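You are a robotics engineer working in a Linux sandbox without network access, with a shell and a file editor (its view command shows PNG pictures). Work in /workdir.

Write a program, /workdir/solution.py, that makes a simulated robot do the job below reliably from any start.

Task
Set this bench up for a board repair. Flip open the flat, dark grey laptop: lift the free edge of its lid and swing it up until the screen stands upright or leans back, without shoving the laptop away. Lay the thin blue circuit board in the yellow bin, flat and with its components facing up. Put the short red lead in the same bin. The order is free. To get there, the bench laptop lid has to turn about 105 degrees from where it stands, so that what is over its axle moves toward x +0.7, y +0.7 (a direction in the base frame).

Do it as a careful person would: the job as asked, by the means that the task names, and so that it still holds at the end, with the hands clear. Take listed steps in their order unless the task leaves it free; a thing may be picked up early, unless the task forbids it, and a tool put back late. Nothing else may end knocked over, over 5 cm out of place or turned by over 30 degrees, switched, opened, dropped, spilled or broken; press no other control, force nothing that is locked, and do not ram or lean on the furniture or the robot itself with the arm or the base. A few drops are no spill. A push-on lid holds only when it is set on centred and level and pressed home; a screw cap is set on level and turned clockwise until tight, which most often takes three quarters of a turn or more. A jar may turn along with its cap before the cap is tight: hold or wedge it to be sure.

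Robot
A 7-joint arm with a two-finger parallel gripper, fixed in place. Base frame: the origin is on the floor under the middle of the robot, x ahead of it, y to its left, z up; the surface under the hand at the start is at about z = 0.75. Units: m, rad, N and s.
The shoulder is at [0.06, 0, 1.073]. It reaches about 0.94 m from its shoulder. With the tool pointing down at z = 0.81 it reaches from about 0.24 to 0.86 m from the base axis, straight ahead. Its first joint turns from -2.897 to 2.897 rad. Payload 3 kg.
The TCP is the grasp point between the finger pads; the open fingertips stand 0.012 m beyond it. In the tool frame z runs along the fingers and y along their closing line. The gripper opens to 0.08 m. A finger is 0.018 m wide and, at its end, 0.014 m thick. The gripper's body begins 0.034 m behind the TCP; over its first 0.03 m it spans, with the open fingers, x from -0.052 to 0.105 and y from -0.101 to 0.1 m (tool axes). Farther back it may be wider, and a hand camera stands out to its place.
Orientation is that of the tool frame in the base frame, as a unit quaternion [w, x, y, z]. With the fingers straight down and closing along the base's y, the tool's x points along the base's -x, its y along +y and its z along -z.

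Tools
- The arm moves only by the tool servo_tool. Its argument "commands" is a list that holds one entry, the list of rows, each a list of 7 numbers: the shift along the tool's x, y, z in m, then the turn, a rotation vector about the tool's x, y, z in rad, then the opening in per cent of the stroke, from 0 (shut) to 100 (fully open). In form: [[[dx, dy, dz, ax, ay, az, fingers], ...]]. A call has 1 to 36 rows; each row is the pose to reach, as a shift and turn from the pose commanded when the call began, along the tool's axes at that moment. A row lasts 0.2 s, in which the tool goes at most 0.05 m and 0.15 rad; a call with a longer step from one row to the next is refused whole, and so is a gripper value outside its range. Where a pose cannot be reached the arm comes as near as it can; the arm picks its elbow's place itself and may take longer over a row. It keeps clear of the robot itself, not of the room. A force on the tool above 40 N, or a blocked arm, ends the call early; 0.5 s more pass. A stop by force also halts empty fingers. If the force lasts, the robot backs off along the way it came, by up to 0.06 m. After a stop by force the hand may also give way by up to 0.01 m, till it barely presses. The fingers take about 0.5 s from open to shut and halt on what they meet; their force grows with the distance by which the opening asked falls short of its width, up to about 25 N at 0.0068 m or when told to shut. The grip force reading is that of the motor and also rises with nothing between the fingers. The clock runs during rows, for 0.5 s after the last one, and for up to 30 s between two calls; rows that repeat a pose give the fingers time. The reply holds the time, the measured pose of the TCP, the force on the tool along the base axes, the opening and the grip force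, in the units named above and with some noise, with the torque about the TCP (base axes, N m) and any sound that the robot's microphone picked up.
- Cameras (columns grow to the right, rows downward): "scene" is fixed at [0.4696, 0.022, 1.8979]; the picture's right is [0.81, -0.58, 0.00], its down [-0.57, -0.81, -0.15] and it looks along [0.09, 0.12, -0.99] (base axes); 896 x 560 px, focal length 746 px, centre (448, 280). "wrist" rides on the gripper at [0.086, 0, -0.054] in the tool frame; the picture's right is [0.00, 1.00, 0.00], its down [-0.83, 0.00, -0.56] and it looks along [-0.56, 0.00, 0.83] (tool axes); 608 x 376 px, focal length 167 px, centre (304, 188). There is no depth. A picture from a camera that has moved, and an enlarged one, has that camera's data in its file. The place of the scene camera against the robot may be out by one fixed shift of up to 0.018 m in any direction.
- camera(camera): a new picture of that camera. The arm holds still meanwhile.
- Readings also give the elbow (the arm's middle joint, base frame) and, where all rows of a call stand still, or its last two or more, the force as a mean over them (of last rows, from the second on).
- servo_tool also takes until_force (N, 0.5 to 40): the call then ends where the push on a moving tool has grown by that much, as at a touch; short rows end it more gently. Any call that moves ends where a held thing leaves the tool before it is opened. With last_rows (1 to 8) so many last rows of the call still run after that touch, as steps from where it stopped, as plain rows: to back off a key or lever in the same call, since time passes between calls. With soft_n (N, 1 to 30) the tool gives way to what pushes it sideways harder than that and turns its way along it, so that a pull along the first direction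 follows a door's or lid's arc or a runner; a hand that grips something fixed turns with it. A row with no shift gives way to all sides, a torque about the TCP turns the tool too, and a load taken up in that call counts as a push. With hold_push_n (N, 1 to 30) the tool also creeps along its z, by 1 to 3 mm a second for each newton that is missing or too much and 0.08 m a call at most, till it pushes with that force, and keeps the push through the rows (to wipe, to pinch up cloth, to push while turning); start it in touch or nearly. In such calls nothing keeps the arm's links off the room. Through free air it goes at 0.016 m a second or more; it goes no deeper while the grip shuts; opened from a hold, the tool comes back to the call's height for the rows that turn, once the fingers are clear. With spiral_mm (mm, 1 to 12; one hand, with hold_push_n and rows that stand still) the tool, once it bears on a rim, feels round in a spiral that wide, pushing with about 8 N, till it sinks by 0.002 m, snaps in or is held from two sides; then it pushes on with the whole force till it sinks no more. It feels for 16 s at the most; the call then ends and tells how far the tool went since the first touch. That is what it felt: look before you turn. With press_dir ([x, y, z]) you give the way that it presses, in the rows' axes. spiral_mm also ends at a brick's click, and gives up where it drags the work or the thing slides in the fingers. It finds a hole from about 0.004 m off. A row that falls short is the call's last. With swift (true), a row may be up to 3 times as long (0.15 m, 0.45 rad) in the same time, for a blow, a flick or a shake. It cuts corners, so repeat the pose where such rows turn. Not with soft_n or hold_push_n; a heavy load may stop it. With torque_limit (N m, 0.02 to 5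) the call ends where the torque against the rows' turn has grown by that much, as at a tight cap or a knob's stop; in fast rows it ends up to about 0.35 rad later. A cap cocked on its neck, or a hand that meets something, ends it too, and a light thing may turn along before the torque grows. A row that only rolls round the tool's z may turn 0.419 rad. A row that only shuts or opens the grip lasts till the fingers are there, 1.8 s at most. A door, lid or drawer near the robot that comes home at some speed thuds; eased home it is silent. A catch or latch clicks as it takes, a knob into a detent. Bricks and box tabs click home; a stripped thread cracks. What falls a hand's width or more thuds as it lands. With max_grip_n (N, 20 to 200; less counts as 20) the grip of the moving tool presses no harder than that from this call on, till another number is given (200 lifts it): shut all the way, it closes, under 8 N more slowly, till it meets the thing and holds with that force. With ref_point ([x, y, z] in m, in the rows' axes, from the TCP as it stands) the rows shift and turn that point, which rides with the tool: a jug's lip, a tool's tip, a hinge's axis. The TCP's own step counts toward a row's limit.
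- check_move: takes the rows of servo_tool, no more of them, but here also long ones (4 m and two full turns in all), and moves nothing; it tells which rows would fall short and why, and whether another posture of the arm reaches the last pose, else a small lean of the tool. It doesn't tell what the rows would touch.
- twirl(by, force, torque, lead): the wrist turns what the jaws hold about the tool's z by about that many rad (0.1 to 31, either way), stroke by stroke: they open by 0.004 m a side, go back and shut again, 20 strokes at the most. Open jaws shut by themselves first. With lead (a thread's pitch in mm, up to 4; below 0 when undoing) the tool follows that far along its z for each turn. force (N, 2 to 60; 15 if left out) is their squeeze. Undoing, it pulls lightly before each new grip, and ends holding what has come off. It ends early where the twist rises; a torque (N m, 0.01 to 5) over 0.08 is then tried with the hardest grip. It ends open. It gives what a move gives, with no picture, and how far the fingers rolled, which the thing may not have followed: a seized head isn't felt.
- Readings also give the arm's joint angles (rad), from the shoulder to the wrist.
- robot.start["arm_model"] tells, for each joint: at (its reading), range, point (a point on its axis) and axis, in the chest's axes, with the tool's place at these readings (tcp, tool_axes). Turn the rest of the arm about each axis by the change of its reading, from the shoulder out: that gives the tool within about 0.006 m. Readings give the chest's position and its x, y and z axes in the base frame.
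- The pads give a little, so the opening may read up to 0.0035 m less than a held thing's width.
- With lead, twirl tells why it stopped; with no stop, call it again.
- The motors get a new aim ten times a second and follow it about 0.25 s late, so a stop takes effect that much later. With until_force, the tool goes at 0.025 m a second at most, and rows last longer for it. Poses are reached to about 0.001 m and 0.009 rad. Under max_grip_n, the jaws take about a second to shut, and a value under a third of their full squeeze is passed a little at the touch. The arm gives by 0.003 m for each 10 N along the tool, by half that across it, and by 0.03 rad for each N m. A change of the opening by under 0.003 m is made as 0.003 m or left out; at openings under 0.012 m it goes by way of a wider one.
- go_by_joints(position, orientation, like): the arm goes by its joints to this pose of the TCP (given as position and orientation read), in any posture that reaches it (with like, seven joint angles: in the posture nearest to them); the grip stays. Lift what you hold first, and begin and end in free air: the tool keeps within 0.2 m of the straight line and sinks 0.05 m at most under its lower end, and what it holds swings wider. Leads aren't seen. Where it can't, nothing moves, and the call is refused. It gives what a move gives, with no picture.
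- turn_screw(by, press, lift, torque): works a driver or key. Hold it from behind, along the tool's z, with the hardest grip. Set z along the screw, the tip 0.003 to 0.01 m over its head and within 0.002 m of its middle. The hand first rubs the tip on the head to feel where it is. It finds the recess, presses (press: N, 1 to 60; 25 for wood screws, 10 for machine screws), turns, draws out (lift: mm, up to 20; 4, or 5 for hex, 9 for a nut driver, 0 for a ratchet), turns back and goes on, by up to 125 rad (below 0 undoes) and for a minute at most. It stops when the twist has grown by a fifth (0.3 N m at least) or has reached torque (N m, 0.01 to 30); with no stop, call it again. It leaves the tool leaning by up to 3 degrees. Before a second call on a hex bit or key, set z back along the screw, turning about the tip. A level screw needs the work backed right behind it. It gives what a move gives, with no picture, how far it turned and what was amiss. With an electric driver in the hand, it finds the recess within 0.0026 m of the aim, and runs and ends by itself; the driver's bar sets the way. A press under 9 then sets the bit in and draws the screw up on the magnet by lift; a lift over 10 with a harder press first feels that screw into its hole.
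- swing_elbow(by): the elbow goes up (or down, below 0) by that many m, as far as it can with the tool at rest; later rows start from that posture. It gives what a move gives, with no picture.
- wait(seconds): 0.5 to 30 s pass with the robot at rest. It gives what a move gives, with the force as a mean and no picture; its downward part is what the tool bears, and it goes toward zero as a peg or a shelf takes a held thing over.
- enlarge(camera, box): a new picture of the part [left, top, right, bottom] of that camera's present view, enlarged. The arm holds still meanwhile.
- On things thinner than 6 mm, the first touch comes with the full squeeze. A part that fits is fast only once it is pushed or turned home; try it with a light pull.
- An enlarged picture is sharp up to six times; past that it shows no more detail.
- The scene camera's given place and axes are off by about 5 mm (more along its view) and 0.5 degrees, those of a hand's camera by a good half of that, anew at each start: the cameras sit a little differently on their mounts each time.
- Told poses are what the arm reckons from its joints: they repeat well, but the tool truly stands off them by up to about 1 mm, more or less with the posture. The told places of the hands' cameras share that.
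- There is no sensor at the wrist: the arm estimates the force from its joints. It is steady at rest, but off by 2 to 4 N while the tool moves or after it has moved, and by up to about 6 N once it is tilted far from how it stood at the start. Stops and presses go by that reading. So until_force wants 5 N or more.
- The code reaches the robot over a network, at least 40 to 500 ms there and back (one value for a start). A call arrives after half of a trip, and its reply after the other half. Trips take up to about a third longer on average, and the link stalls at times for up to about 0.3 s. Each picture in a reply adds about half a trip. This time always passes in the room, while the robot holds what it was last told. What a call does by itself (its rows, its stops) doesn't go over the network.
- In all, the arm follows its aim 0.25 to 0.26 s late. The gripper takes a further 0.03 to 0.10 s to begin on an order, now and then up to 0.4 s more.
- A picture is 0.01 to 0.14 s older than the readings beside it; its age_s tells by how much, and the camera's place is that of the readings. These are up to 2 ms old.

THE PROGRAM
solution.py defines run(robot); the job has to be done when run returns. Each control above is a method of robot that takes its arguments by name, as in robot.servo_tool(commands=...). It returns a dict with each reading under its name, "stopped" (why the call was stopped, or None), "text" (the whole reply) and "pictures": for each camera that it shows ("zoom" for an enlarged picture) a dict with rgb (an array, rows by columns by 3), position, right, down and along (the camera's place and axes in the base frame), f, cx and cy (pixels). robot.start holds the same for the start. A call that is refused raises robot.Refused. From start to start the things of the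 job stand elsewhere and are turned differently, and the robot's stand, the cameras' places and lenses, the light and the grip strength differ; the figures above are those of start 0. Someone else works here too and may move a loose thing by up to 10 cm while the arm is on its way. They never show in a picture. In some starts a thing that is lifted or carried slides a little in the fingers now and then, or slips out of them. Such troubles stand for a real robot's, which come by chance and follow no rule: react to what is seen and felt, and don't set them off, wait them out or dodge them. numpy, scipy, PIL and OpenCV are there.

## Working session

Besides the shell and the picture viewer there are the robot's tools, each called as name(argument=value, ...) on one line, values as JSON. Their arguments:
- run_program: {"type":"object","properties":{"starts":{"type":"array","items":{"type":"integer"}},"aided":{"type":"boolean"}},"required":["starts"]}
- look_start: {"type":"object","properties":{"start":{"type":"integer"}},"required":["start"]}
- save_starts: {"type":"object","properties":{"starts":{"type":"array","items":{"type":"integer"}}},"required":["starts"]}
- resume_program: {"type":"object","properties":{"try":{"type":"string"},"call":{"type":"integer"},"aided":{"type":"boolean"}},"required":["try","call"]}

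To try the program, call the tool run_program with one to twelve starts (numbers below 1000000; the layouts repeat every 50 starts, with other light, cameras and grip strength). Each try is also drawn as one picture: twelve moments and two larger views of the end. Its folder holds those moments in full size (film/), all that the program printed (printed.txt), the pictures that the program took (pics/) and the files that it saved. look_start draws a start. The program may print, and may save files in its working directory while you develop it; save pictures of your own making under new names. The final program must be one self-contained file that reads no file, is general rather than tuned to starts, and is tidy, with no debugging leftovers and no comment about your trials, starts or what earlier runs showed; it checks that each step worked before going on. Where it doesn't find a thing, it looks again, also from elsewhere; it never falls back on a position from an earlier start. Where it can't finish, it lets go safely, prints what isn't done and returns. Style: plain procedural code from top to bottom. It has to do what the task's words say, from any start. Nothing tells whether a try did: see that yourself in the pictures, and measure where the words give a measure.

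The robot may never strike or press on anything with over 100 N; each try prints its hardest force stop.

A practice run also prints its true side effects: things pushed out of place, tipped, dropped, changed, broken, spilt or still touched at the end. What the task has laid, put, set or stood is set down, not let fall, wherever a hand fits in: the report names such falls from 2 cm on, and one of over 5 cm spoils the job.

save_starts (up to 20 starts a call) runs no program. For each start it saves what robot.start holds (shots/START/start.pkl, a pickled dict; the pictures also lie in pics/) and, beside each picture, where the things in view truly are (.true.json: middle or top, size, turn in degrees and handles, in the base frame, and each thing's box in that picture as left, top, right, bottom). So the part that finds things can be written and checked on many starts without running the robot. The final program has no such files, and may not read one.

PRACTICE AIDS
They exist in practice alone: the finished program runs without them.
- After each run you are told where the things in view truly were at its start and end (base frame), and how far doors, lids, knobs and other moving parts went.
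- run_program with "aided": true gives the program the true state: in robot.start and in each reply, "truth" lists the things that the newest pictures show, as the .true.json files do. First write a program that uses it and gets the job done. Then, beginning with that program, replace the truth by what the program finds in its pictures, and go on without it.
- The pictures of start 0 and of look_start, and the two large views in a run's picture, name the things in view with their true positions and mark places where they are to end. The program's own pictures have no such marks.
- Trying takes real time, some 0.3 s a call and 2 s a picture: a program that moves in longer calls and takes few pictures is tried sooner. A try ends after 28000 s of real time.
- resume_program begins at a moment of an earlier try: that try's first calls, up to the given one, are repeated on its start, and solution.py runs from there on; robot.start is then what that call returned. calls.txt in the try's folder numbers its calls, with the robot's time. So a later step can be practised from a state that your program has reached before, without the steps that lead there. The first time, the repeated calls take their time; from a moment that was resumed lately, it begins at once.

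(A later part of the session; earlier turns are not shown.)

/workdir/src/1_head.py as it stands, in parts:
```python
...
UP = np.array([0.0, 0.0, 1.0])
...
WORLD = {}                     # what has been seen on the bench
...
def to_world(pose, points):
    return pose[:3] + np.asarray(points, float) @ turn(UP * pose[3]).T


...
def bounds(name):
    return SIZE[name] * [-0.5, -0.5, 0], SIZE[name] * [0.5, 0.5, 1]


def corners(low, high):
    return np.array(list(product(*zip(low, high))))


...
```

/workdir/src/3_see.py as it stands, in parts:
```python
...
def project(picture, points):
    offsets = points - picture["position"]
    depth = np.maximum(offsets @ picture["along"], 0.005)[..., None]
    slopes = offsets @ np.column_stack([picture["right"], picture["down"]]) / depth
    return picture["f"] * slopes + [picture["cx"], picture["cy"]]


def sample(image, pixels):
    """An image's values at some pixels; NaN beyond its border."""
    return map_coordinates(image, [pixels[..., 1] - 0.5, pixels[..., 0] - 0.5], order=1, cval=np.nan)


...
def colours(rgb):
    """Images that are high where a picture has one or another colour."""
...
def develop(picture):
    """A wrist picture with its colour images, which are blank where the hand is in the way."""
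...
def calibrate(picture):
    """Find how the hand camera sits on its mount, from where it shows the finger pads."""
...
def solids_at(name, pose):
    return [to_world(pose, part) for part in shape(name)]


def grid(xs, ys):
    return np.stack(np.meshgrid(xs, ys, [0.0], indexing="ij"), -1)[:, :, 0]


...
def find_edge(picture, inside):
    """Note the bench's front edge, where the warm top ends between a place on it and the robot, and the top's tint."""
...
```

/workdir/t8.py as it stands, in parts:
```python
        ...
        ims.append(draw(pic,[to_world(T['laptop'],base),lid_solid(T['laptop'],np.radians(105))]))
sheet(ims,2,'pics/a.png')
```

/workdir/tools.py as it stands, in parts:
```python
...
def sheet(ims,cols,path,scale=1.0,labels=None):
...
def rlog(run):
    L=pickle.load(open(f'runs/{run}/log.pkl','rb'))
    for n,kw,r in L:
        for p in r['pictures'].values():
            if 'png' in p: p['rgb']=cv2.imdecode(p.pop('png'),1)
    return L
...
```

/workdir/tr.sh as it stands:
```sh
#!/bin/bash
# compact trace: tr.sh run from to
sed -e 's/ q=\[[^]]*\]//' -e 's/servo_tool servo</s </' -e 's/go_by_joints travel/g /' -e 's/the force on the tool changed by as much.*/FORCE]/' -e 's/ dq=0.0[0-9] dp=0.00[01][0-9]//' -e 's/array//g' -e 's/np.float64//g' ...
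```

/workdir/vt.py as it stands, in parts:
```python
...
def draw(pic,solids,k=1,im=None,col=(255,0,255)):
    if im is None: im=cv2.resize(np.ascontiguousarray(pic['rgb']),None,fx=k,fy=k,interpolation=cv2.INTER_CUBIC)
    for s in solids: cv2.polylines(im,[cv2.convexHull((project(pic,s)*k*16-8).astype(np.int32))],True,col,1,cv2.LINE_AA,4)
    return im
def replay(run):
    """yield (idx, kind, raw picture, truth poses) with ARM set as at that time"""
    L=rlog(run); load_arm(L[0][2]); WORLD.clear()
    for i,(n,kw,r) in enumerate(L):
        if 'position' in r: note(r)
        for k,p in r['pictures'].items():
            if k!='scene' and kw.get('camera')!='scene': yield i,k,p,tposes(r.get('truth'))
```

```bash
cd /workdir && ./tr.sh 011_start4 4 75 | grep -E "left the|check_hold|SETBACK|plan_grasp|op=0.06|locate board" | sed -e 's/; the commanded pose.*//' | cut -c1-200; echo; for s in 0 1 2 3 4 5 6 7; do echo == $s; grep -h "check_hold" runs/011_start$s/trace.txt | sed -e 's/array//g' -e 's/np.float64//g' -e 's/\(0\.[0-9]\{4\}\)[0-9]*/\1/g'| cut -c16-170; done; python3 - <<'EOF'
from tools import *
for s in range(8):
    L=rlog(f'011_start{s}'); print(s,[(r['opening'],r['gripper_force']) for n,kw,r in L if r.get('gripper_force',0)>5][:40:3])
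EOF
```

```text
   # locate board True err -0.3 1.5 -0.8 share 0.77 z=0.22 (0.3s)
   # plan_grasp board {'place': ([0.3302, 0.51  , 0.7626]), 'opening': 0.08, 'fit': np.True_} [-0.0525 -0.0459 -0.9976] (0.0s)
   # locate board True err 0.5 0.9 -0.7 share 0.84 z=0.08 (0.3s)
13 s <set_grip<pick_up<stow t=20.9 p=[0.3305, 0.5103, 0.763] F=[-0.4, -0.4, 3.6] op=0.0688
14 s <move<pick_up<stow t=22.7 p=[0.3297, 0.5092, 0.8322] F=[0.4, 0.9, -1.0] op=0.0688
   # check_hold moved 0.0009 fit (([-0.0007,  0.0065]), (0.8925619834710744)) load centre [-0.0321 -0.      0.0098] true [-0.0322  0.001   0.004 ] tilt 0 (0.1s)
16 g <lay_in_bin<stow t=28.4 p=[0.4034, 0.598, 1.0059] F=[-0.6, -0.2, -1.2] op=0.0688
17 g <lay_in_bin<stow t=29.6 p=[0.4057, 0.6014, 0.9156] F=[-0.8, 0.4, -2.4] op=0.0 dq=0.11 dp=0.0398 [stopped: the held thing left the tool
   # SETBACK the held thing left the tool
   # locate board True err 1.8 -0.1 0.3 share 0.78 z=0.22 (0.2s)
   # plan_grasp board {'place': ([0.4252, 0.5488, 0.7626]), 'opening': 0.08, 'fit': np.True_} [ 0.0653 -0.0246 -0.9976] (0.0s)
   # locate board True err 1.6 0.4 0.2 share 0.87 z=0.08 (0.2s)
28 s <set_grip<pick_up<stow t=45.1 p=[0.4249, 0.5486, 0.7629] F=[-1.7, -0.5, 0.9] op=0.0688
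29 s <move<pick_up<stow t=46.4 p=[0.4251, 0.5488, 0.8099] F=[-1.0, 0.1, -0.3] op=0.0121 [stopped: stopped in row 5: the held thing left the tool
   # SETBACK stopped in row 5: the held thing left the tool
   # locate board True err 0.9 -0.5 -0.6 share 0.79 z=0.22 (0.3s)
   # plan_grasp board {'place': ([0.426 , 0.5482, 0.7626]), 'opening': 0.08, 'fit': np.True_} [ 0.0649 -0.0257 -0.9976] (0.0s)
   # locate board True err 1.6 0.2 -0.3 share 0.85 z=0.08 (0.2s)
41 s <set_grip<pick_up<stow t=63.0 p=[0.4256, 0.5483, 0.7627] F=[0.1, -0.6, 0.5] op=0.0688
42 s <move<pick_up<stow t=64.7 p=[0.4263, 0.5475, 0.8333] F=[-0.1, 1.0, -1.9] op=0.0688
   # check_hold moved 0.0004 fit (([ 0.0002, -0.004 ]), (0.859504132231405)) load centre [-0.0389  0.      0.009 ] true [-0.0394 -0.0001  0.0035] tilt 0 (0.0s)
44 g <lay_in_bin<stow t=67.5 p=[0.4022, 0.5954, 0.8801] F=[-1.5, 0.2, -0.6] op=0.0688
   # check_hold moved 0.0002 fit (([ 0.0001, -0.0065]), (0.8842975206611571)) load centre [-0.0388  0.      0.0089] true [-0.0398 -0.0006  0.0032] tilt 12 (0.0s)
46 s <move<lay_in_bin<stow t=70.0 p=[0.3859, 0.7487, 0.86] F=[-0.5, -0.9, -0.2] op=0.0688
47 s <lay_in_bin<stow t=73.5 p=[0.3869, 0.7487, 0.787] F=[-0.6, 0.3, -0.1] op=0.0688
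   # locate board False  share 0.36 z=0.22 (0.3s)
   # locate board True err -9.7 28.4 -89.3 share 0.61 z=0.22 (0.3s)
   # plan_grasp lead {'place': ([0.531 , 0.6575, 0.7629]), 'opening': (0.024), 'fit': False} [ 0.0914  0.0507 -0.9945] (0.0s)
   # check_hold moved 0.0000 fit None load centre [-0.0191 -0.      0.0099] true [-0.0181  0.0004  0.0102] tilt 0 (0.0s)

== 0
 moved 0.0009 fit (([0.0009, 0.0033]), (0.7933)) load centre [-0.0336 -0.      0.0096] true [-0.0334 -0.001   0.0032] tilt 0 (0.0s)
 moved 0.0008 fit (([ 0.0008, -0.0068]), (0.8512)) load centre [-0.0336 -0.      0.0093] true [-0.0338 -0.0003  0.0038] tilt 10 (0.0s)
 moved 0.0000 fit None load centre [-0.014   0.      0.0172] true [-0.0149  0.0006  0.0176] tilt 1 (0.0s)
 moved 0.0213 fit (([0.0033, 0.1951]), (0.7344)) load centre [-0.0434  0.      0.0131] true [-0.0418 -0.0002  0.0106] tilt 8 (0.1s)
 moved 0.0007 fit (([0.0034, 0.1887]), (0.7468)) load centre [-0.0435  0.      0.0129] true [-0.0402  0.0002  0.011 ] tilt 16 (0.1s)
== 1
 moved 0.0023 fit (([-0.0023,  0.0024]), (0.8512)) load centre [-0.0304  0.      0.0097] true [-0.0309  0.0007  0.0046] tilt 0 (0.0s)
 moved 0.0013 fit (([-0.0019, -0.0136]), (0.8595)) load centre [-0.0308  0.      0.0092] true [-0.0313 -0.0001  0.0051] tilt 10 (0.0s)
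 moved 0.0000 fit None load centre [-0.0456 -0.      0.0224] true [-0.0455  0.0003  0.0228] tilt 0 (0.0s)
 moved 0.0016 fit (([ 0.0014, -0.0072]), (0.7261)) load centre [-0.0418  0.      0.0044] true [-0.0408  0.0005  0.0052] tilt 0 (0.1s)
 moved 0.0017 fit (([ 0.0005, -0.0207]), (0.7261)) load centre [-0.0409  0.      0.0039] true [-0.041   0.0005  0.0058] tilt 10 (0.1s)
== 2
 moved 0.0013 fit (([0.0006, 0.0135]), (0.8181)) load centre [-0.0333  0.      0.01  ] true [-0.0329 -0.0001  0.0041] tilt 0 (0.0s)
 moved 0.0020 fit (([ 0.0011, -0.0095]), (0.8181)) load centre [-0.0338  0.      0.0092] true [-0.0329  0.0002  0.0042] tilt 10 (0.0s)
 moved 0.0000 fit None load centre [-0.0062 -0.      0.0079] true [-0.006   0.0005  0.0084] tilt 19 (0.0s)
 moved 0.0011 fit (([ 0.0008, -0.0072]), (0.7302)) load centre [-0.0412 -0.      0.0045] true [-0.0397 -0.0003  0.0055] tilt 0 (0.1s)
 moved 0.0009 fit (([ 0.0017, -0.0057]), (0.7385)) load centre [-0.0421 -0.      0.0045] true [-0.0406 -0.0003  0.0049] tilt 10 (0.1s)
== 3
 moved 0.0012 fit (([0.001 , 0.0079]), (0.8429)) load centre [-0.0338 -0.      0.0098] true [-0.034   0.0011  0.0043] tilt 0 (0.0s)
 moved 0.0018 fit (([ 0.0012, -0.0139]), (0.8181)) load centre [-0.0339 -0.      0.009 ] true [-0.0339  0.0012  0.0046] tilt 10 (0.0s)
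 moved 0.0000 fit None load centre [-0.0412 -0.      0.0299] true [-0.0412  0.0004  0.03  ] tilt 1 (0.0s)
 moved 0.0005 fit (([ 0.0005, -0.0003]), (0.7012)) load centre [-0.041  -0.      0.0047] true [-0.0384  0.0012  0.005 ] tilt 0 (0.1s)
 moved 0.0037 fit (([-0.0017,  0.0269]), (0.7219)) load centre [-0.0388 -0.      0.0059] true [-0.0383  0.0008  0.0071] tilt 13 (0.1s)
 moved 0.0003 fit (([-0.0019,  0.0255]), (0.7344)) load centre [-0.0385 -0.      0.0059] true [-0.0388  0.0006  0.0066] tilt 10 (0.0s)
== 4
 moved 0.0009 fit (([-0.0007,  0.0065]), (0.8925)) load centre [-0.0321 -0.      0.0098] true [-0.0322  0.001   0.004 ] tilt 0 (0.1s)
 moved 0.0004 fit (([ 0.0002, -0.004 ]), (0.8595)) load centre [-0.0389  0.      0.009 ] true [-0.0394 -0.0001  0.0035] tilt 0 (0.0s)
 moved 0.0002 fit (([ 0.0001, -0.0065]), (0.8842)) load centre [-0.0388  0.      0.0089] true [-0.0398 -0.0006  0.0032] tilt 12 (0.0s)
 moved 0.0000 fit None load centre [-0.0191 -0.      0.0099] true [-0.0181  0.0004  0.0102] tilt 0 (0.0s)
 moved 0.0005 fit (([-0.0005,  0.0012]), (0.7095)) load centre [-0.0399 -0.      0.0049] true [-0.0391  0.0016  0.0047] tilt 0 (0.1s)
 moved 0.0032 fit (([-0.0022,  0.027 ]), (0.7302)) load centre [-0.0382 -0.      0.0059] true [-0.0398 -0.0003  0.0069] tilt 12 (0.1s)
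 moved 0.0008 fit (([-0.0015,  0.0276]), (0.7385)) load centre [-0.039  -0.      0.0059] true [-0.0393 -0.      0.0073] tilt 10 (0.1s)
== 5
 moved 0.0009 fit (([ 0.0009, -0.0043]), (0.8925)) load centre [-0.0336  0.      0.0093] true [-0.0329 -0.0012  0.0045] tilt 0 (0.0s)
 moved 0.0006 fit (([ 0.0007, -0.0117]), (0.8925)) load centre [-0.0334  0.      0.0091] true [-0.0319 -0.0004  0.0052] tilt 10 (0.0s)
 moved 0.0082 fit (([0.0037, 0.0665]), (0.7427)) load centre [-0.0442  0.      0.0075] true [-0.0414 -0.0003  0.0048] tilt 0 (0.1s)
 moved 0.0011 fit (([0.0027, 0.0698]), (0.7136)) load centre [-0.0431  0.      0.0077] true [-0.0383 -0.0001  0.0054] tilt 8 (0.1s)
== 6
 moved 0.0002 fit (([0.0002, 0.0004]), (0.8512)) load centre [-0.033  -0.      0.0095] true [-0.0322 -0.0001  0.0036] tilt 0 (0.0s)
 moved 0.0000 fit None load centre [ 0.0331 -0.031   0.0048] true [ 0.0315 -0.0305 -0.0004] tilt 0 (0.0s)
 moved 0.0012 fit (([-0.0011,  0.0009]), (0.8429)) load centre [-0.0316 -0.      0.0096] true [-0.0314 -0.0003  0.0044] tilt 0 (0.0s)
 moved 0.0005 fit (([0.0002, 0.0054]), (0.8264)) load centre [-0.0329  0.      0.0097] true [-0.0314  0.0001  0.0043] tilt 0 (0.0s)
 moved 0.0018 fit (([ 0.0007, -0.0156]), (0.8347)) load centre [-0.0334  0.      0.009 ] true [-0.0318  0.0005  0.0039] tilt 10 (0.0s)
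 moved 0.0000 fit None load centre [0.0367 0.     0.0182] true [0.0351 0.0001 0.0157] tilt 10 (0.0s)
 moved 0.0077 fit (([0.0031, 0.0638]), (0.7593)) load centre [-0.0436  0.      0.0074] true [-0.0398 -0.0003  0.0044] tilt 0 (0.1s)
 moved 0.0010 fit (([0.0038, 0.0577]), (0.7551)) load centre [-0.0443  0.      0.0071] true [-0.0401  0.0004  0.0045] tilt 8 (0.0s)
== 7
 moved 0.0005 fit (([0.0004, 0.004 ]), (0.8760)) load centre [-0.0332 -0.      0.0097] true [-0.0327  0.0001  0.0041] tilt 0 (0.0s)
 moved 0.0017 fit (([ 0.0012, -0.014 ]), (0.9090)) load centre [-0.0339 -0.      0.009 ] true [-0.0328  0.0005  0.0043] tilt 10 (0.0s)
 moved 0.0019 fit (([-0.001 , -0.0154]), (0.7012)) load centre [-0.0394 -0.      0.0042] true [-0.039   0.      0.0048] tilt 0 (0.1s)
 moved 0.0003 fit (([-0.0007, -0.0147]), (0.7178)) load centre [-0.0397 -0.      0.0042] true [-0.0383  0.0005  0.0047] tilt 12 (0.1s)
0 [(0.0689, 24.8), (0.0689, 25.1), (0.009, 25.2), (0.009, 24.6), (0.0056, 24.8), (0.0056, 24.7)]
1 [(0.0689, 29.0), (0.0689, 29.3), (0.0056, 28.5), (0.0056, 28.6), (0.0094, 29.2), (0.0094, 28.9)]
2 [(0.0691, 20.0), (0.0691, 20.3), (0.0099, 20.9), (0.0099, 20.3), (0.0094, 19.9)]
3 [(0.0692, 27.0), (0.0692, 27.3), (0.0092, 27.2), (0.0092, 27.0), (0.0092, 27.6), (0.0092, 26.5)]
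4 [(0.0688, 36.6), (0.0, 27.6), (0.0688, 37.0), (0.0688, 37.0), (0.009, 37.4), (0.009, 36.9), (0.0092, 36.6), (0.0092, 37.2)]
5 [(0.0688, 39.6), (0.0688, 39.7), (0.0056, 40.2), (0.0056, 39.5)]
6 [(0.0686, 35.1), (0.0, 24.7), (0.0, 27.2), (0.0228, 34.6), (0.0686, 35.2), (0.0686, 35.2), (0.0, 27.5), (0.0686, 34.9), (0.0056, 35.0), (0.0056, 34.5), (0.0056, 35.3), (0.0056, 35.0)]
7 [(0.0689, 42.6), (0.0689, 43.5), (0.0091, 43.4), (0.0091, 43.2)]
```

```bash
cd /workdir && ./tr.sh 011_start2 26 36 | cut -c1-170; ./tr.sh 011_start4 48 56 | cut -c1-170;  ./tr.sh 011_start4 | grep -B3 "locate board" | grep -E "locate board|camera" | tail -32| cut -c1-100; ./tr.sh 011_start3 | grep -E "locate lead|settle lead|plan_grasp lead|camera|SETB" | cut -c1-170 | sed -n 6,50p
```

```text
26 g <look_at<find<stow t=40.7 p=[0.6009, -0.3052, 0.9375] F=[-0.2, 2.2, -1.1] op=0.079
27 g <look_at<find<stow t=43.7 p=[0.7246, -0.2509, 0.9699] F=[-0.9, 1.7, -0.5] op=0.079
28 camera look<look_at<find<stow
   # locate bin True err -0.1 -0.3 0.2 share 0.90 z=0.22 (1.1s)
   # locate board False  share 0.39 z=0.22 (0.3s)
29 g <look_at<find<stow t=47.1 p=[0.5346, -0.4999, 0.9707] F=[-1.5, 1.1, -1.2] op=0.079
30 camera look<look_at<find<stow
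   # locate board False  share 0.00 z=0.22 (0.1s)
31 g <look_at<find<stow t=49.7 p=[0.5363, -0.2495, 0.9698] F=[0.0, 0.0, -0.7] op=0.079
32 camera look<look_at<find<stow
   # locate bin True err 0.5 1.4 1.2 share 0.99 z=0.22 (0.9s)
   # locate board False  share 0.40 z=0.22 (0.3s)
33 g <look_at<find<stow t=54.1 p=[0.5349, -0.6001, 0.9697] F=[-0.4, 0.5, 1.2] op=0.079
34 camera look<look_at<find<stow
   # locate board False  share 0.00 z=0.22 (0.1s)
35 g <look_at<find<stow t=57.6 p=[0.5375, 0.0512, 0.9701] F=[0.7, 1.6, 1.0] op=0.079 dq=0.11 dp=0.0009
36 camera look<look_at<find<stow
   # locate board False  share 0.69 z=0.22 (0.3s)
48 s <set_grip<let_go<lay_in_bin t=75.1 p=[0.3867, 0.7485, 0.7866] F=[-0.6, 0.5, 0.0] op=0.0788
49 s <move<lay_in_bin<stow t=76.7 p=[0.3862, 0.7488, 0.8592] F=[0.4, 0.0, -0.2] op=0.0788
50 s <move<lay_in_bin<stow t=78.6 p=[0.4021, 0.5952, 0.8789] F=[-0.4, 1.4, 0.5] op=0.0788
51 s <set_grip<let_go<stow t=79.8 p=[0.4021, 0.5955, 0.8788] F=[-0.6, 1.4, 0.6] op=0.0788
52 g <look_at<find<stow t=80.8 p=[0.4023, 0.5961, 0.9391] F=[-1.2, 1.4, -1.3] op=0.0788
53 g <look_at<find<stow t=83.6 p=[0.3469, 0.7208, 0.9703] F=[-0.7, 0.1, -0.8] op=0.0788
54 camera look<look_at<find<stow
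   # locate bin True err -0.4 -1.3 -0.5 share 0.99 z=0.22 (1.0s)
   # locate board False  share 0.36 z=0.22 (0.3s)
55 g <look_at<find<stow t=86.4 p=[0.544, 0.587, 0.9701] F=[-1.0, -0.1, -0.2] op=0.0788
56 camera look<look_at<find<stow
   # locate bin True err 0.5 -1.3 0.1 share 0.99 z=0.22 (1.0s)
   # locate board True err -9.7 28.4 -89.3 share 0.61 z=0.22 (0.3s)
150 camera look<look_at<find<stow
   # locate board False  share 0.59 z=0.22 (0.2s)
153 camera look<look_at<find<stow
   # locate board False  share 0.48 z=0.22 (0.2s)
155 camera look<look_at<find<stow
   # locate board False  share 0.37 z=0.22 (0.2s)
157 camera look<look_at<find<stow
   # locate board False  share 0.53 z=0.22 (0.2s)
159 camera look<look_at<find<stow
   # locate board False  share 0.00 z=0.22 (0.1s)
161 camera look<look_at<find<stow
   # locate board False  share 0.46 z=0.22 (0.2s)
163 camera look<look_at<find<stow
   # locate board False  share 0.58 z=0.22 (0.2s)
166 camera look<look_at<find<stow
   # locate board False  share 0.48 z=0.22 (0.2s)
168 camera look<look_at<find<stow
   # locate board False  share 0.41 z=0.22 (0.3s)
170 camera look<look_at<find<stow
   # locate board False  share 0.55 z=0.22 (0.3s)
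172 camera look<look_at<find<stow
   # locate board False  share 0.00 z=0.22 (0.1s)
174 camera look<look_at<find<stow
   # locate board False  share 0.46 z=0.22 (0.3s)
176 camera look<look_at<find<stow
   # locate board False  share 0.59 z=0.22 (0.3s)
179 camera look<look_at<find<stow
   # locate board False  share 0.47 z=0.22 (0.3s)
181 camera look<look_at<find<stow
   # locate board False  share 0.38 z=0.22 (0.3s)
183 camera look<look_at<find<stow
   # locate board True err 3.7 -7.4 4.0 share 0.48 z=0.22 (0.3s)
9 camera look<hover_over<pick_up<stow
15 camera look<pick_up<stow
17 camera look<lay_in_bin<stow
26 camera look<look_at<find<stow
28 camera look<look_at<find<stow
30 camera look<look_at<find<stow
   # locate lead True err 4.1 -1.6 -0.4 share 0.90 z=0.22 (0.4s)
   # plan_grasp lead {'place': ([0.8759, 0.2406, 0.7647]), 'opening': (0.03241910372098098), 'fit': False} [ 0.3127  0.2843 -0.9063] (0.3s)
34 camera look<hover_over<pick_up<stow
   # locate lead True err 2.2 -0.7 -0.6 share 0.76 z=0.08 (0.4s)
   # plan_grasp lead {'place': ([0.8738, 0.2409, 0.765 ]), 'opening': (0.047710362804064724), 'fit': False} [ 0.2825  0.547  -0.788 ] (0.4s)
38 camera look<hover_over<pick_up<stow
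   # locate lead True err 0.3 -0.2 -0.2 share 0.88 z=0.09 (0.3s)
   # plan_grasp lead {'place': ([0.8813, 0.2441, 0.7647]), 'opening': (0.03241910372098098), 'fit': np.False_} [ 0.3119  0.2852 -0.9063] (0.2s)
42 camera look<hover_over<pick_up<stow
   # locate lead True err 2.0 -0.8 -0.5 share 0.76 z=0.08 (0.4s)
   # plan_grasp lead {'place': ([0.8736, 0.2407, 0.765 ]), 'opening': (0.047710362804064724), 'fit': False} [ 0.2822  0.5472 -0.788 ] (0.4s)
46 camera look<hover_over<pick_up<stow
   # locate lead True err 0.3 -0.1 -0.3 share 0.89 z=0.08 (0.3s)
   # plan_grasp lead {'place': ([0.8812, 0.2443, 0.7647]), 'opening': (0.03241910372098098), 'fit': np.False_} [ 0.3125  0.2845 -0.9063] (0.2s)
50 camera look<hover_over<pick_up<stow
   # locate lead True err 2.2 -0.7 -0.4 share 0.75 z=0.08 (0.4s)
   # SETBACK the lead is not where it was seen
54 camera look<look_at<find<stow
   # locate lead True err 4.3 -0.5 -0.1 share 0.93 z=0.22 (0.4s)
   # plan_grasp lead {'place': ([0.8758, 0.2415, 0.7647]), 'opening': (0.03241910372098098), 'fit': False} [ 0.3115  0.2856 -0.9063] (0.3s)
57 camera look<hover_over<pick_up<stow
   # locate lead True err 2.3 -0.7 -0.6 share 0.75 z=0.08 (0.4s)
   # plan_grasp lead {'place': ([0.8738, 0.241 , 0.765 ]), 'opening': (0.047710362804064724), 'fit': False} [ 0.2829  0.5468 -0.788 ] (0.3s)
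61 camera look<hover_over<pick_up<stow
   # locate lead True err 0.4 -0.1 -0.3 share 0.89 z=0.08 (0.3s)
   # plan_grasp lead {'place': ([0.8812, 0.2443, 0.7647]), 'opening': (0.03241910372098098), 'fit': np.False_} [ 0.3126  0.2844 -0.9063] (0.2s)
65 camera look<hover_over<pick_up<stow
   # locate lead True err 2.5 -0.4 -0.5 share 0.75 z=0.08 (0.4s)
   # plan_grasp lead {'place': ([0.8739, 0.2412, 0.765 ]), 'opening': (0.047710362804064724), 'fit': False} [ 0.2816  0.5475 -0.788 ] (0.3s)
69 camera look<hover_over<pick_up<stow
   # locate lead True err 0.1 -0.4 -0.3 share 0.88 z=0.08 (0.3s)
   # plan_grasp lead {'place': ([0.8811, 0.2439, 0.7647]), 'opening': (0.03241910372098098), 'fit': np.False_} [ 0.3125  0.2845 -0.9063] (0.2s)
73 camera look<hover_over<pick_up<stow
   # locate lead True err 1.9 -0.8 -0.5 share 0.75 z=0.08 (0.4s)
   # SETBACK the lead is not where it was seen
78 camera look<look_at<find<stow
   # locate lead True err 2.3 -0.8 -0.2 share 0.91 z=0.22 (0.4s)
   # plan_grasp lead {'place': ([0.874 , 0.2406, 0.7647]), 'opening': (0.03241910372098098), 'fit': False} [ 0.3121  0.285  -0.9063] (0.2s)
82 camera look<hover_over<pick_up<stow
```

```bash
cd /workdir && python3 - <<'EOF'
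from vt import *
ims=[]
for run,sel in (('011_start2',(28,32,36)),('011_start4',(54,56,150,183)),('011_start6',(111,))):
  for i,k,p,T in replay(run):
    if k!='wrist': continue
    if i==0: calibrate(p); continue
    if i in sel:
        pic=develop(p); c=project(pic,T['bin'][:3]+0.05*UP).astype(int); x=np.clip(c[0]-80,0,448); y=np.clip(c[1]-80,0,216)
        ims.append(cv2.resize(p['rgb'][y:y+160,x:x+160],None,fx=2.4,fy=2.4,interpolation=cv2.INTER_CUBIC))
sheet(ims,4,'pics/a.png')
EOF
```

```text
(no output)
```

View /workdir/pics/a.png

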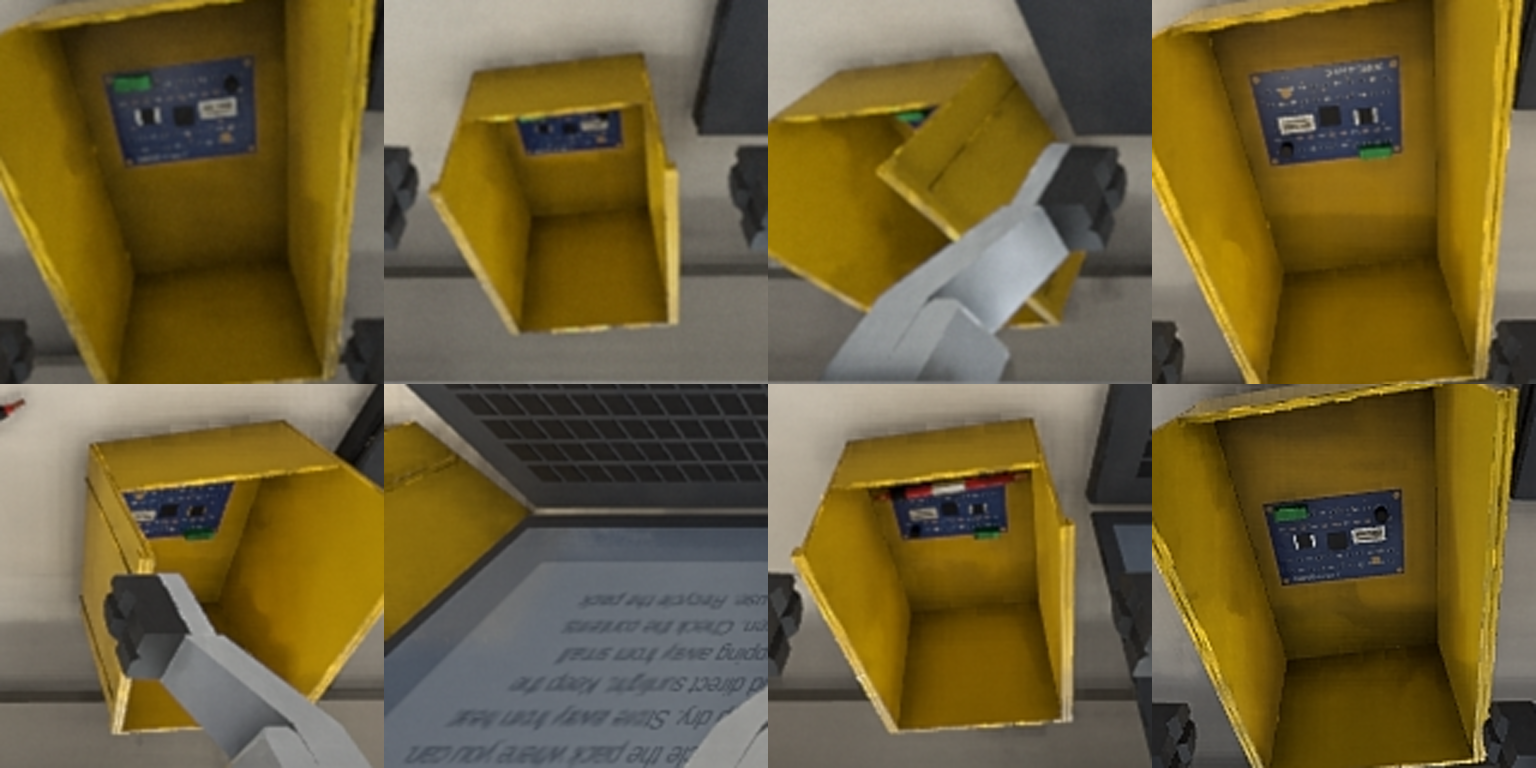

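```bash
cd /workdir && python3 - <<'EOF'
from vt import *
import re
ims=[]
for s in (5,7,0,6):
  run=f'011_start{s}'; lines=open(f'runs/{run}/trace.txt').read().split('\n')
  idx=[int(lines[j-1].split()[0]) for j,l in enumerate(lines) if 'check_hold' in l][-2]
  L=rlog(run)
  for i,k,p,T in replay(run):
    if k!='wrist': continue
    if i==0: calibrate(p); continue
    if i==3: find_edge(develop(p),T['bin'])
    if i==idx:
        pic=develop(p); t=[t for t in L[i][2]['truth'] if 'lead' in t['name']][0]; print(t)
        pose=np.r_[np.array(t['centre'])-0.005*UP,np.radians(t['yaw'])]
        im=draw(pic,solids_at('lead',pose),4,col=(0,255,0)); im=draw(pic,[to_world(pose,corners(*bounds('lead')))],4,im,col=(0,255,255))
        raw=draw(pic,[],4); c=colours(p['rgb'])['red']; c=cv2.resize(np.dstack([c*255]*3).astype(np.uint8),None,fx=4,fy=4)
        ims+= [x[170*4:335*4,282*4:326*4] for x in (raw,im)]
sheet(ims,8,'pics/a.png')
for run,sel in (('011_start2',(28,)),('011_start4',(54,)),('011_start6',(111,)),('011_start0',(25,26)),('011_start3',(26,)),('011_start5',(25,26)),('011_start7',(25,26))):
  for i,k,p,T in replay(run):
    if k!='wrist': continue
    if i==0: calibrate(p); continue
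    if i==3: find_edge(develop(p),T['bin'])
    if i in sel:
        pic=develop(p); px=project(pic,to_world(T['board'],grid(np.linspace(-.045,.045,30),np.linspace(-.03,.03,20))))
        print(run,WORLD['tint'],[np.median(sample(p['rgb'][...,c].astype(float),px)).round() for c in range(3)],sample(pic['blue'],px).mean())
EOF
```

```text
{'name': 'red spliced lead', 'centre': [0.781, 0.093, 0.824], 'size': [0.13, 0.01, 0.01], 'yaw': 166.0, 'tilt': 0, 'foot_top_z': [0.819, 0.829]}
{'name': 'red spliced lead', 'centre': [0.725, -0.004, 0.825], 'size': [0.13, 0.01, 0.01], 'yaw': -9.0, 'tilt': 0, 'foot_top_z': [0.82, 0.83]}
{'name': 'red spliced lead', 'centre': [0.743, -0.038, 0.819], 'size': [0.13, 0.01, 0.01], 'yaw': 179.0, 'tilt': 8, 'foot_top_z': [0.804, 0.833]}
{'name': 'red spliced lead', 'centre': [0.733, 0.0, 0.826], 'size': [0.13, 0.01, 0.01], 'yaw': 163.0, 'tilt': 0, 'foot_top_z': [0.821, 0.831]}
011_start2 [1.     0.981  0.9349] [np.float64(47.0), np.float64(54.0), np.float64(68.0)] 0.32293767
011_start4 [1.     0.9578 0.8884] [np.float64(58.0), np.float64(63.0), np.float64(80.0)] 0.37440473
011_start6 [1.     0.9833 0.969 ] [np.float64(41.0), np.float64(48.0), np.float64(64.0)] 0.36399502
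011_start0 [1.     0.9988 0.9813] [np.float64(48.0), np.float64(59.0), np.float64(84.0)] 0.5030717
011_start3 [1.     0.9904 0.9687] [np.float64(42.0), np.float64(49.0), np.float64(66.0)] 0.36679402
011_start5 [1.     0.9635 0.8996] [np.float64(58.0), np.float64(66.0), np.float64(89.0)] 0.53411937
011_start7 [1.     0.9273 0.8454] [np.float64(38.0), np.float64(42.0), np.float64(57.0)] 0.48566595
```

View /workdir/pics/a.png

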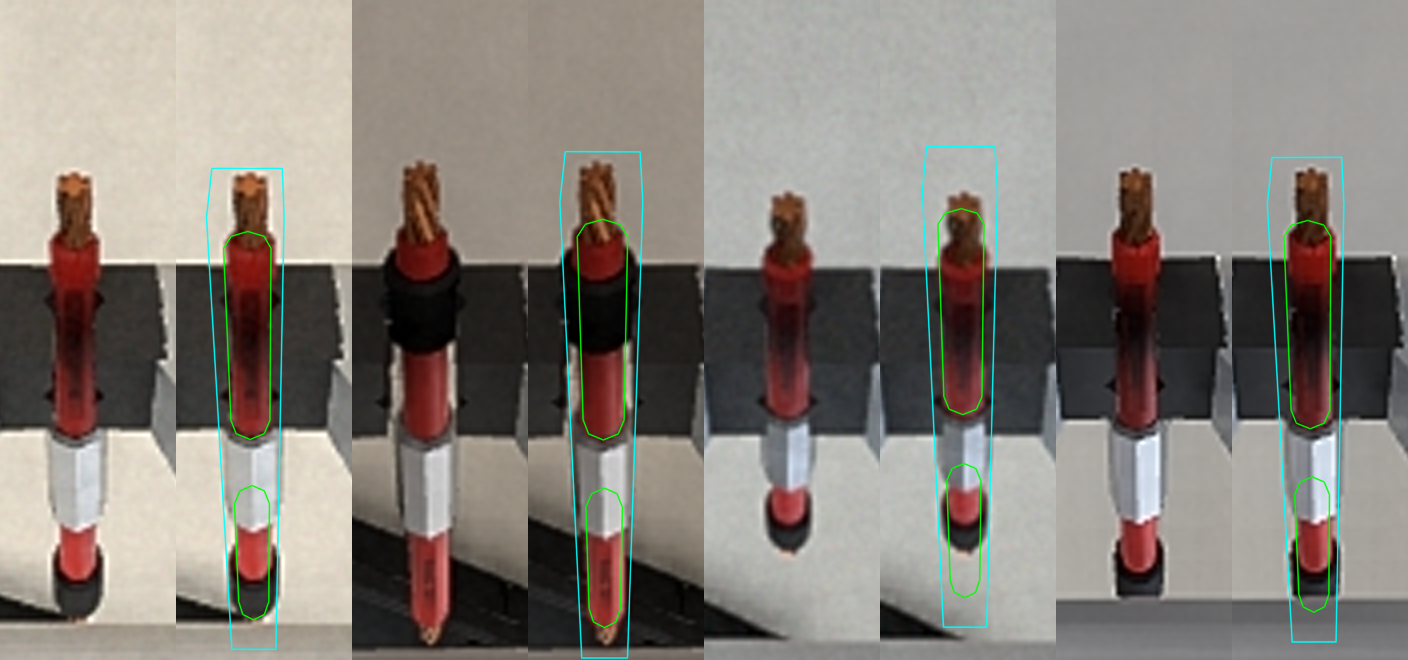

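```bash
cd /workdir && for s in 0 1 2 3 4 5 6 7; do echo == $s; grep -hE "settle bin|locate bin" runs/011_start$s/trace.txt | grep -B1 "settle bin" | cut -c5-80 | grep -v "^$"; done
```

```text
== 0
 locate bin True err 1.9 1.1 0.4 share 0.99 z=0.22 (1.2s)
 settle bin err 0.4 -0.4 -0.1 share 0.32 gap 2.6
 locate bin True err 0.3 1.0 -0.5 share 0.99 z=0.22 (0.8s)
 settle bin err 0.5 0.0 0.3 share 0.41 gap 1.6
== 1
 locate bin True err 3.5 -0.7 -0.1 share 0.99 z=0.30 (1.0s)
 settle bin err 0.9 0.3 -0.0 share 0.36 gap 2.8
 locate bin True err 1.9 -0.6 -0.6 share 0.99 z=0.22 (1.0s)
 settle bin err 0.6 0.6 0.2 share 0.36 gap 2.6
== 2
 locate bin False  share 0.56 z=0.22 (1.0s)
 settle bin err 1.8 -1.4 -0.2 share 0.30 gap 1.7
 locate bin True err 1.3 -0.3 0.2 share 0.96 z=0.22 (0.9s)
 settle bin err 1.1 0.2 -0.5 share 0.34 gap 1.3
== 3
 locate bin False  share 0.57 z=0.22 (1.0s)
 settle bin err 1.9 0.6 0.2 share 0.34 gap 2.3
 locate bin True err 3.5 1.7 0.3 share 0.96 z=0.22 (1.1s)
 settle bin err 2.1 0.2 0.4 share 0.36 gap 2.1
== 4
 locate bin True err 0.5 -4.0 -2.2 share 0.99 z=0.22 (1.0s)
 settle bin err 0.5 -1.2 0.1 share 0.37 gap 4.7
 locate bin True err 0.5 2.3 1.7 share 0.92 z=0.22 (1.0s)
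 settle bin err 0.0 -1.0 0.1 share 0.33 gap 4.7
== 5
 locate bin True err -0.0 0.7 -0.6 share 0.98 z=0.22 (1.1s)
 settle bin err 0.3 0.8 0.1 share 0.33 gap 0.9
 locate bin True err -0.1 0.2 -0.3 share 0.99 z=0.22 (0.9s)
 settle bin err -0.3 1.0 0.2 share 0.38 gap 1.2
== 6
 locate bin True err 2.3 -3.3 -2.0 share 0.94 z=0.22 (1.0s)
 settle bin err 2.0 0.5 0.0 share 0.38 gap 5.7
 locate bin True err 2.4 0.1 0.4 share 0.97 z=0.22 (0.9s)
 settle bin err 1.3 1.1 0.3 share 0.39 gap 1.5
== 7
 locate bin True err 1.0 -0.5 0.5 share 0.98 z=0.22 (1.1s)
 settle bin err 1.5 0.9 0.0 share 0.32 gap 1.9
 locate bin True err 1.0 -0.5 -0.2 share 0.99 z=0.22 (0.9s)
 settle bin err 0.9 1.2 0.4 share 0.36 gap 2.2
```

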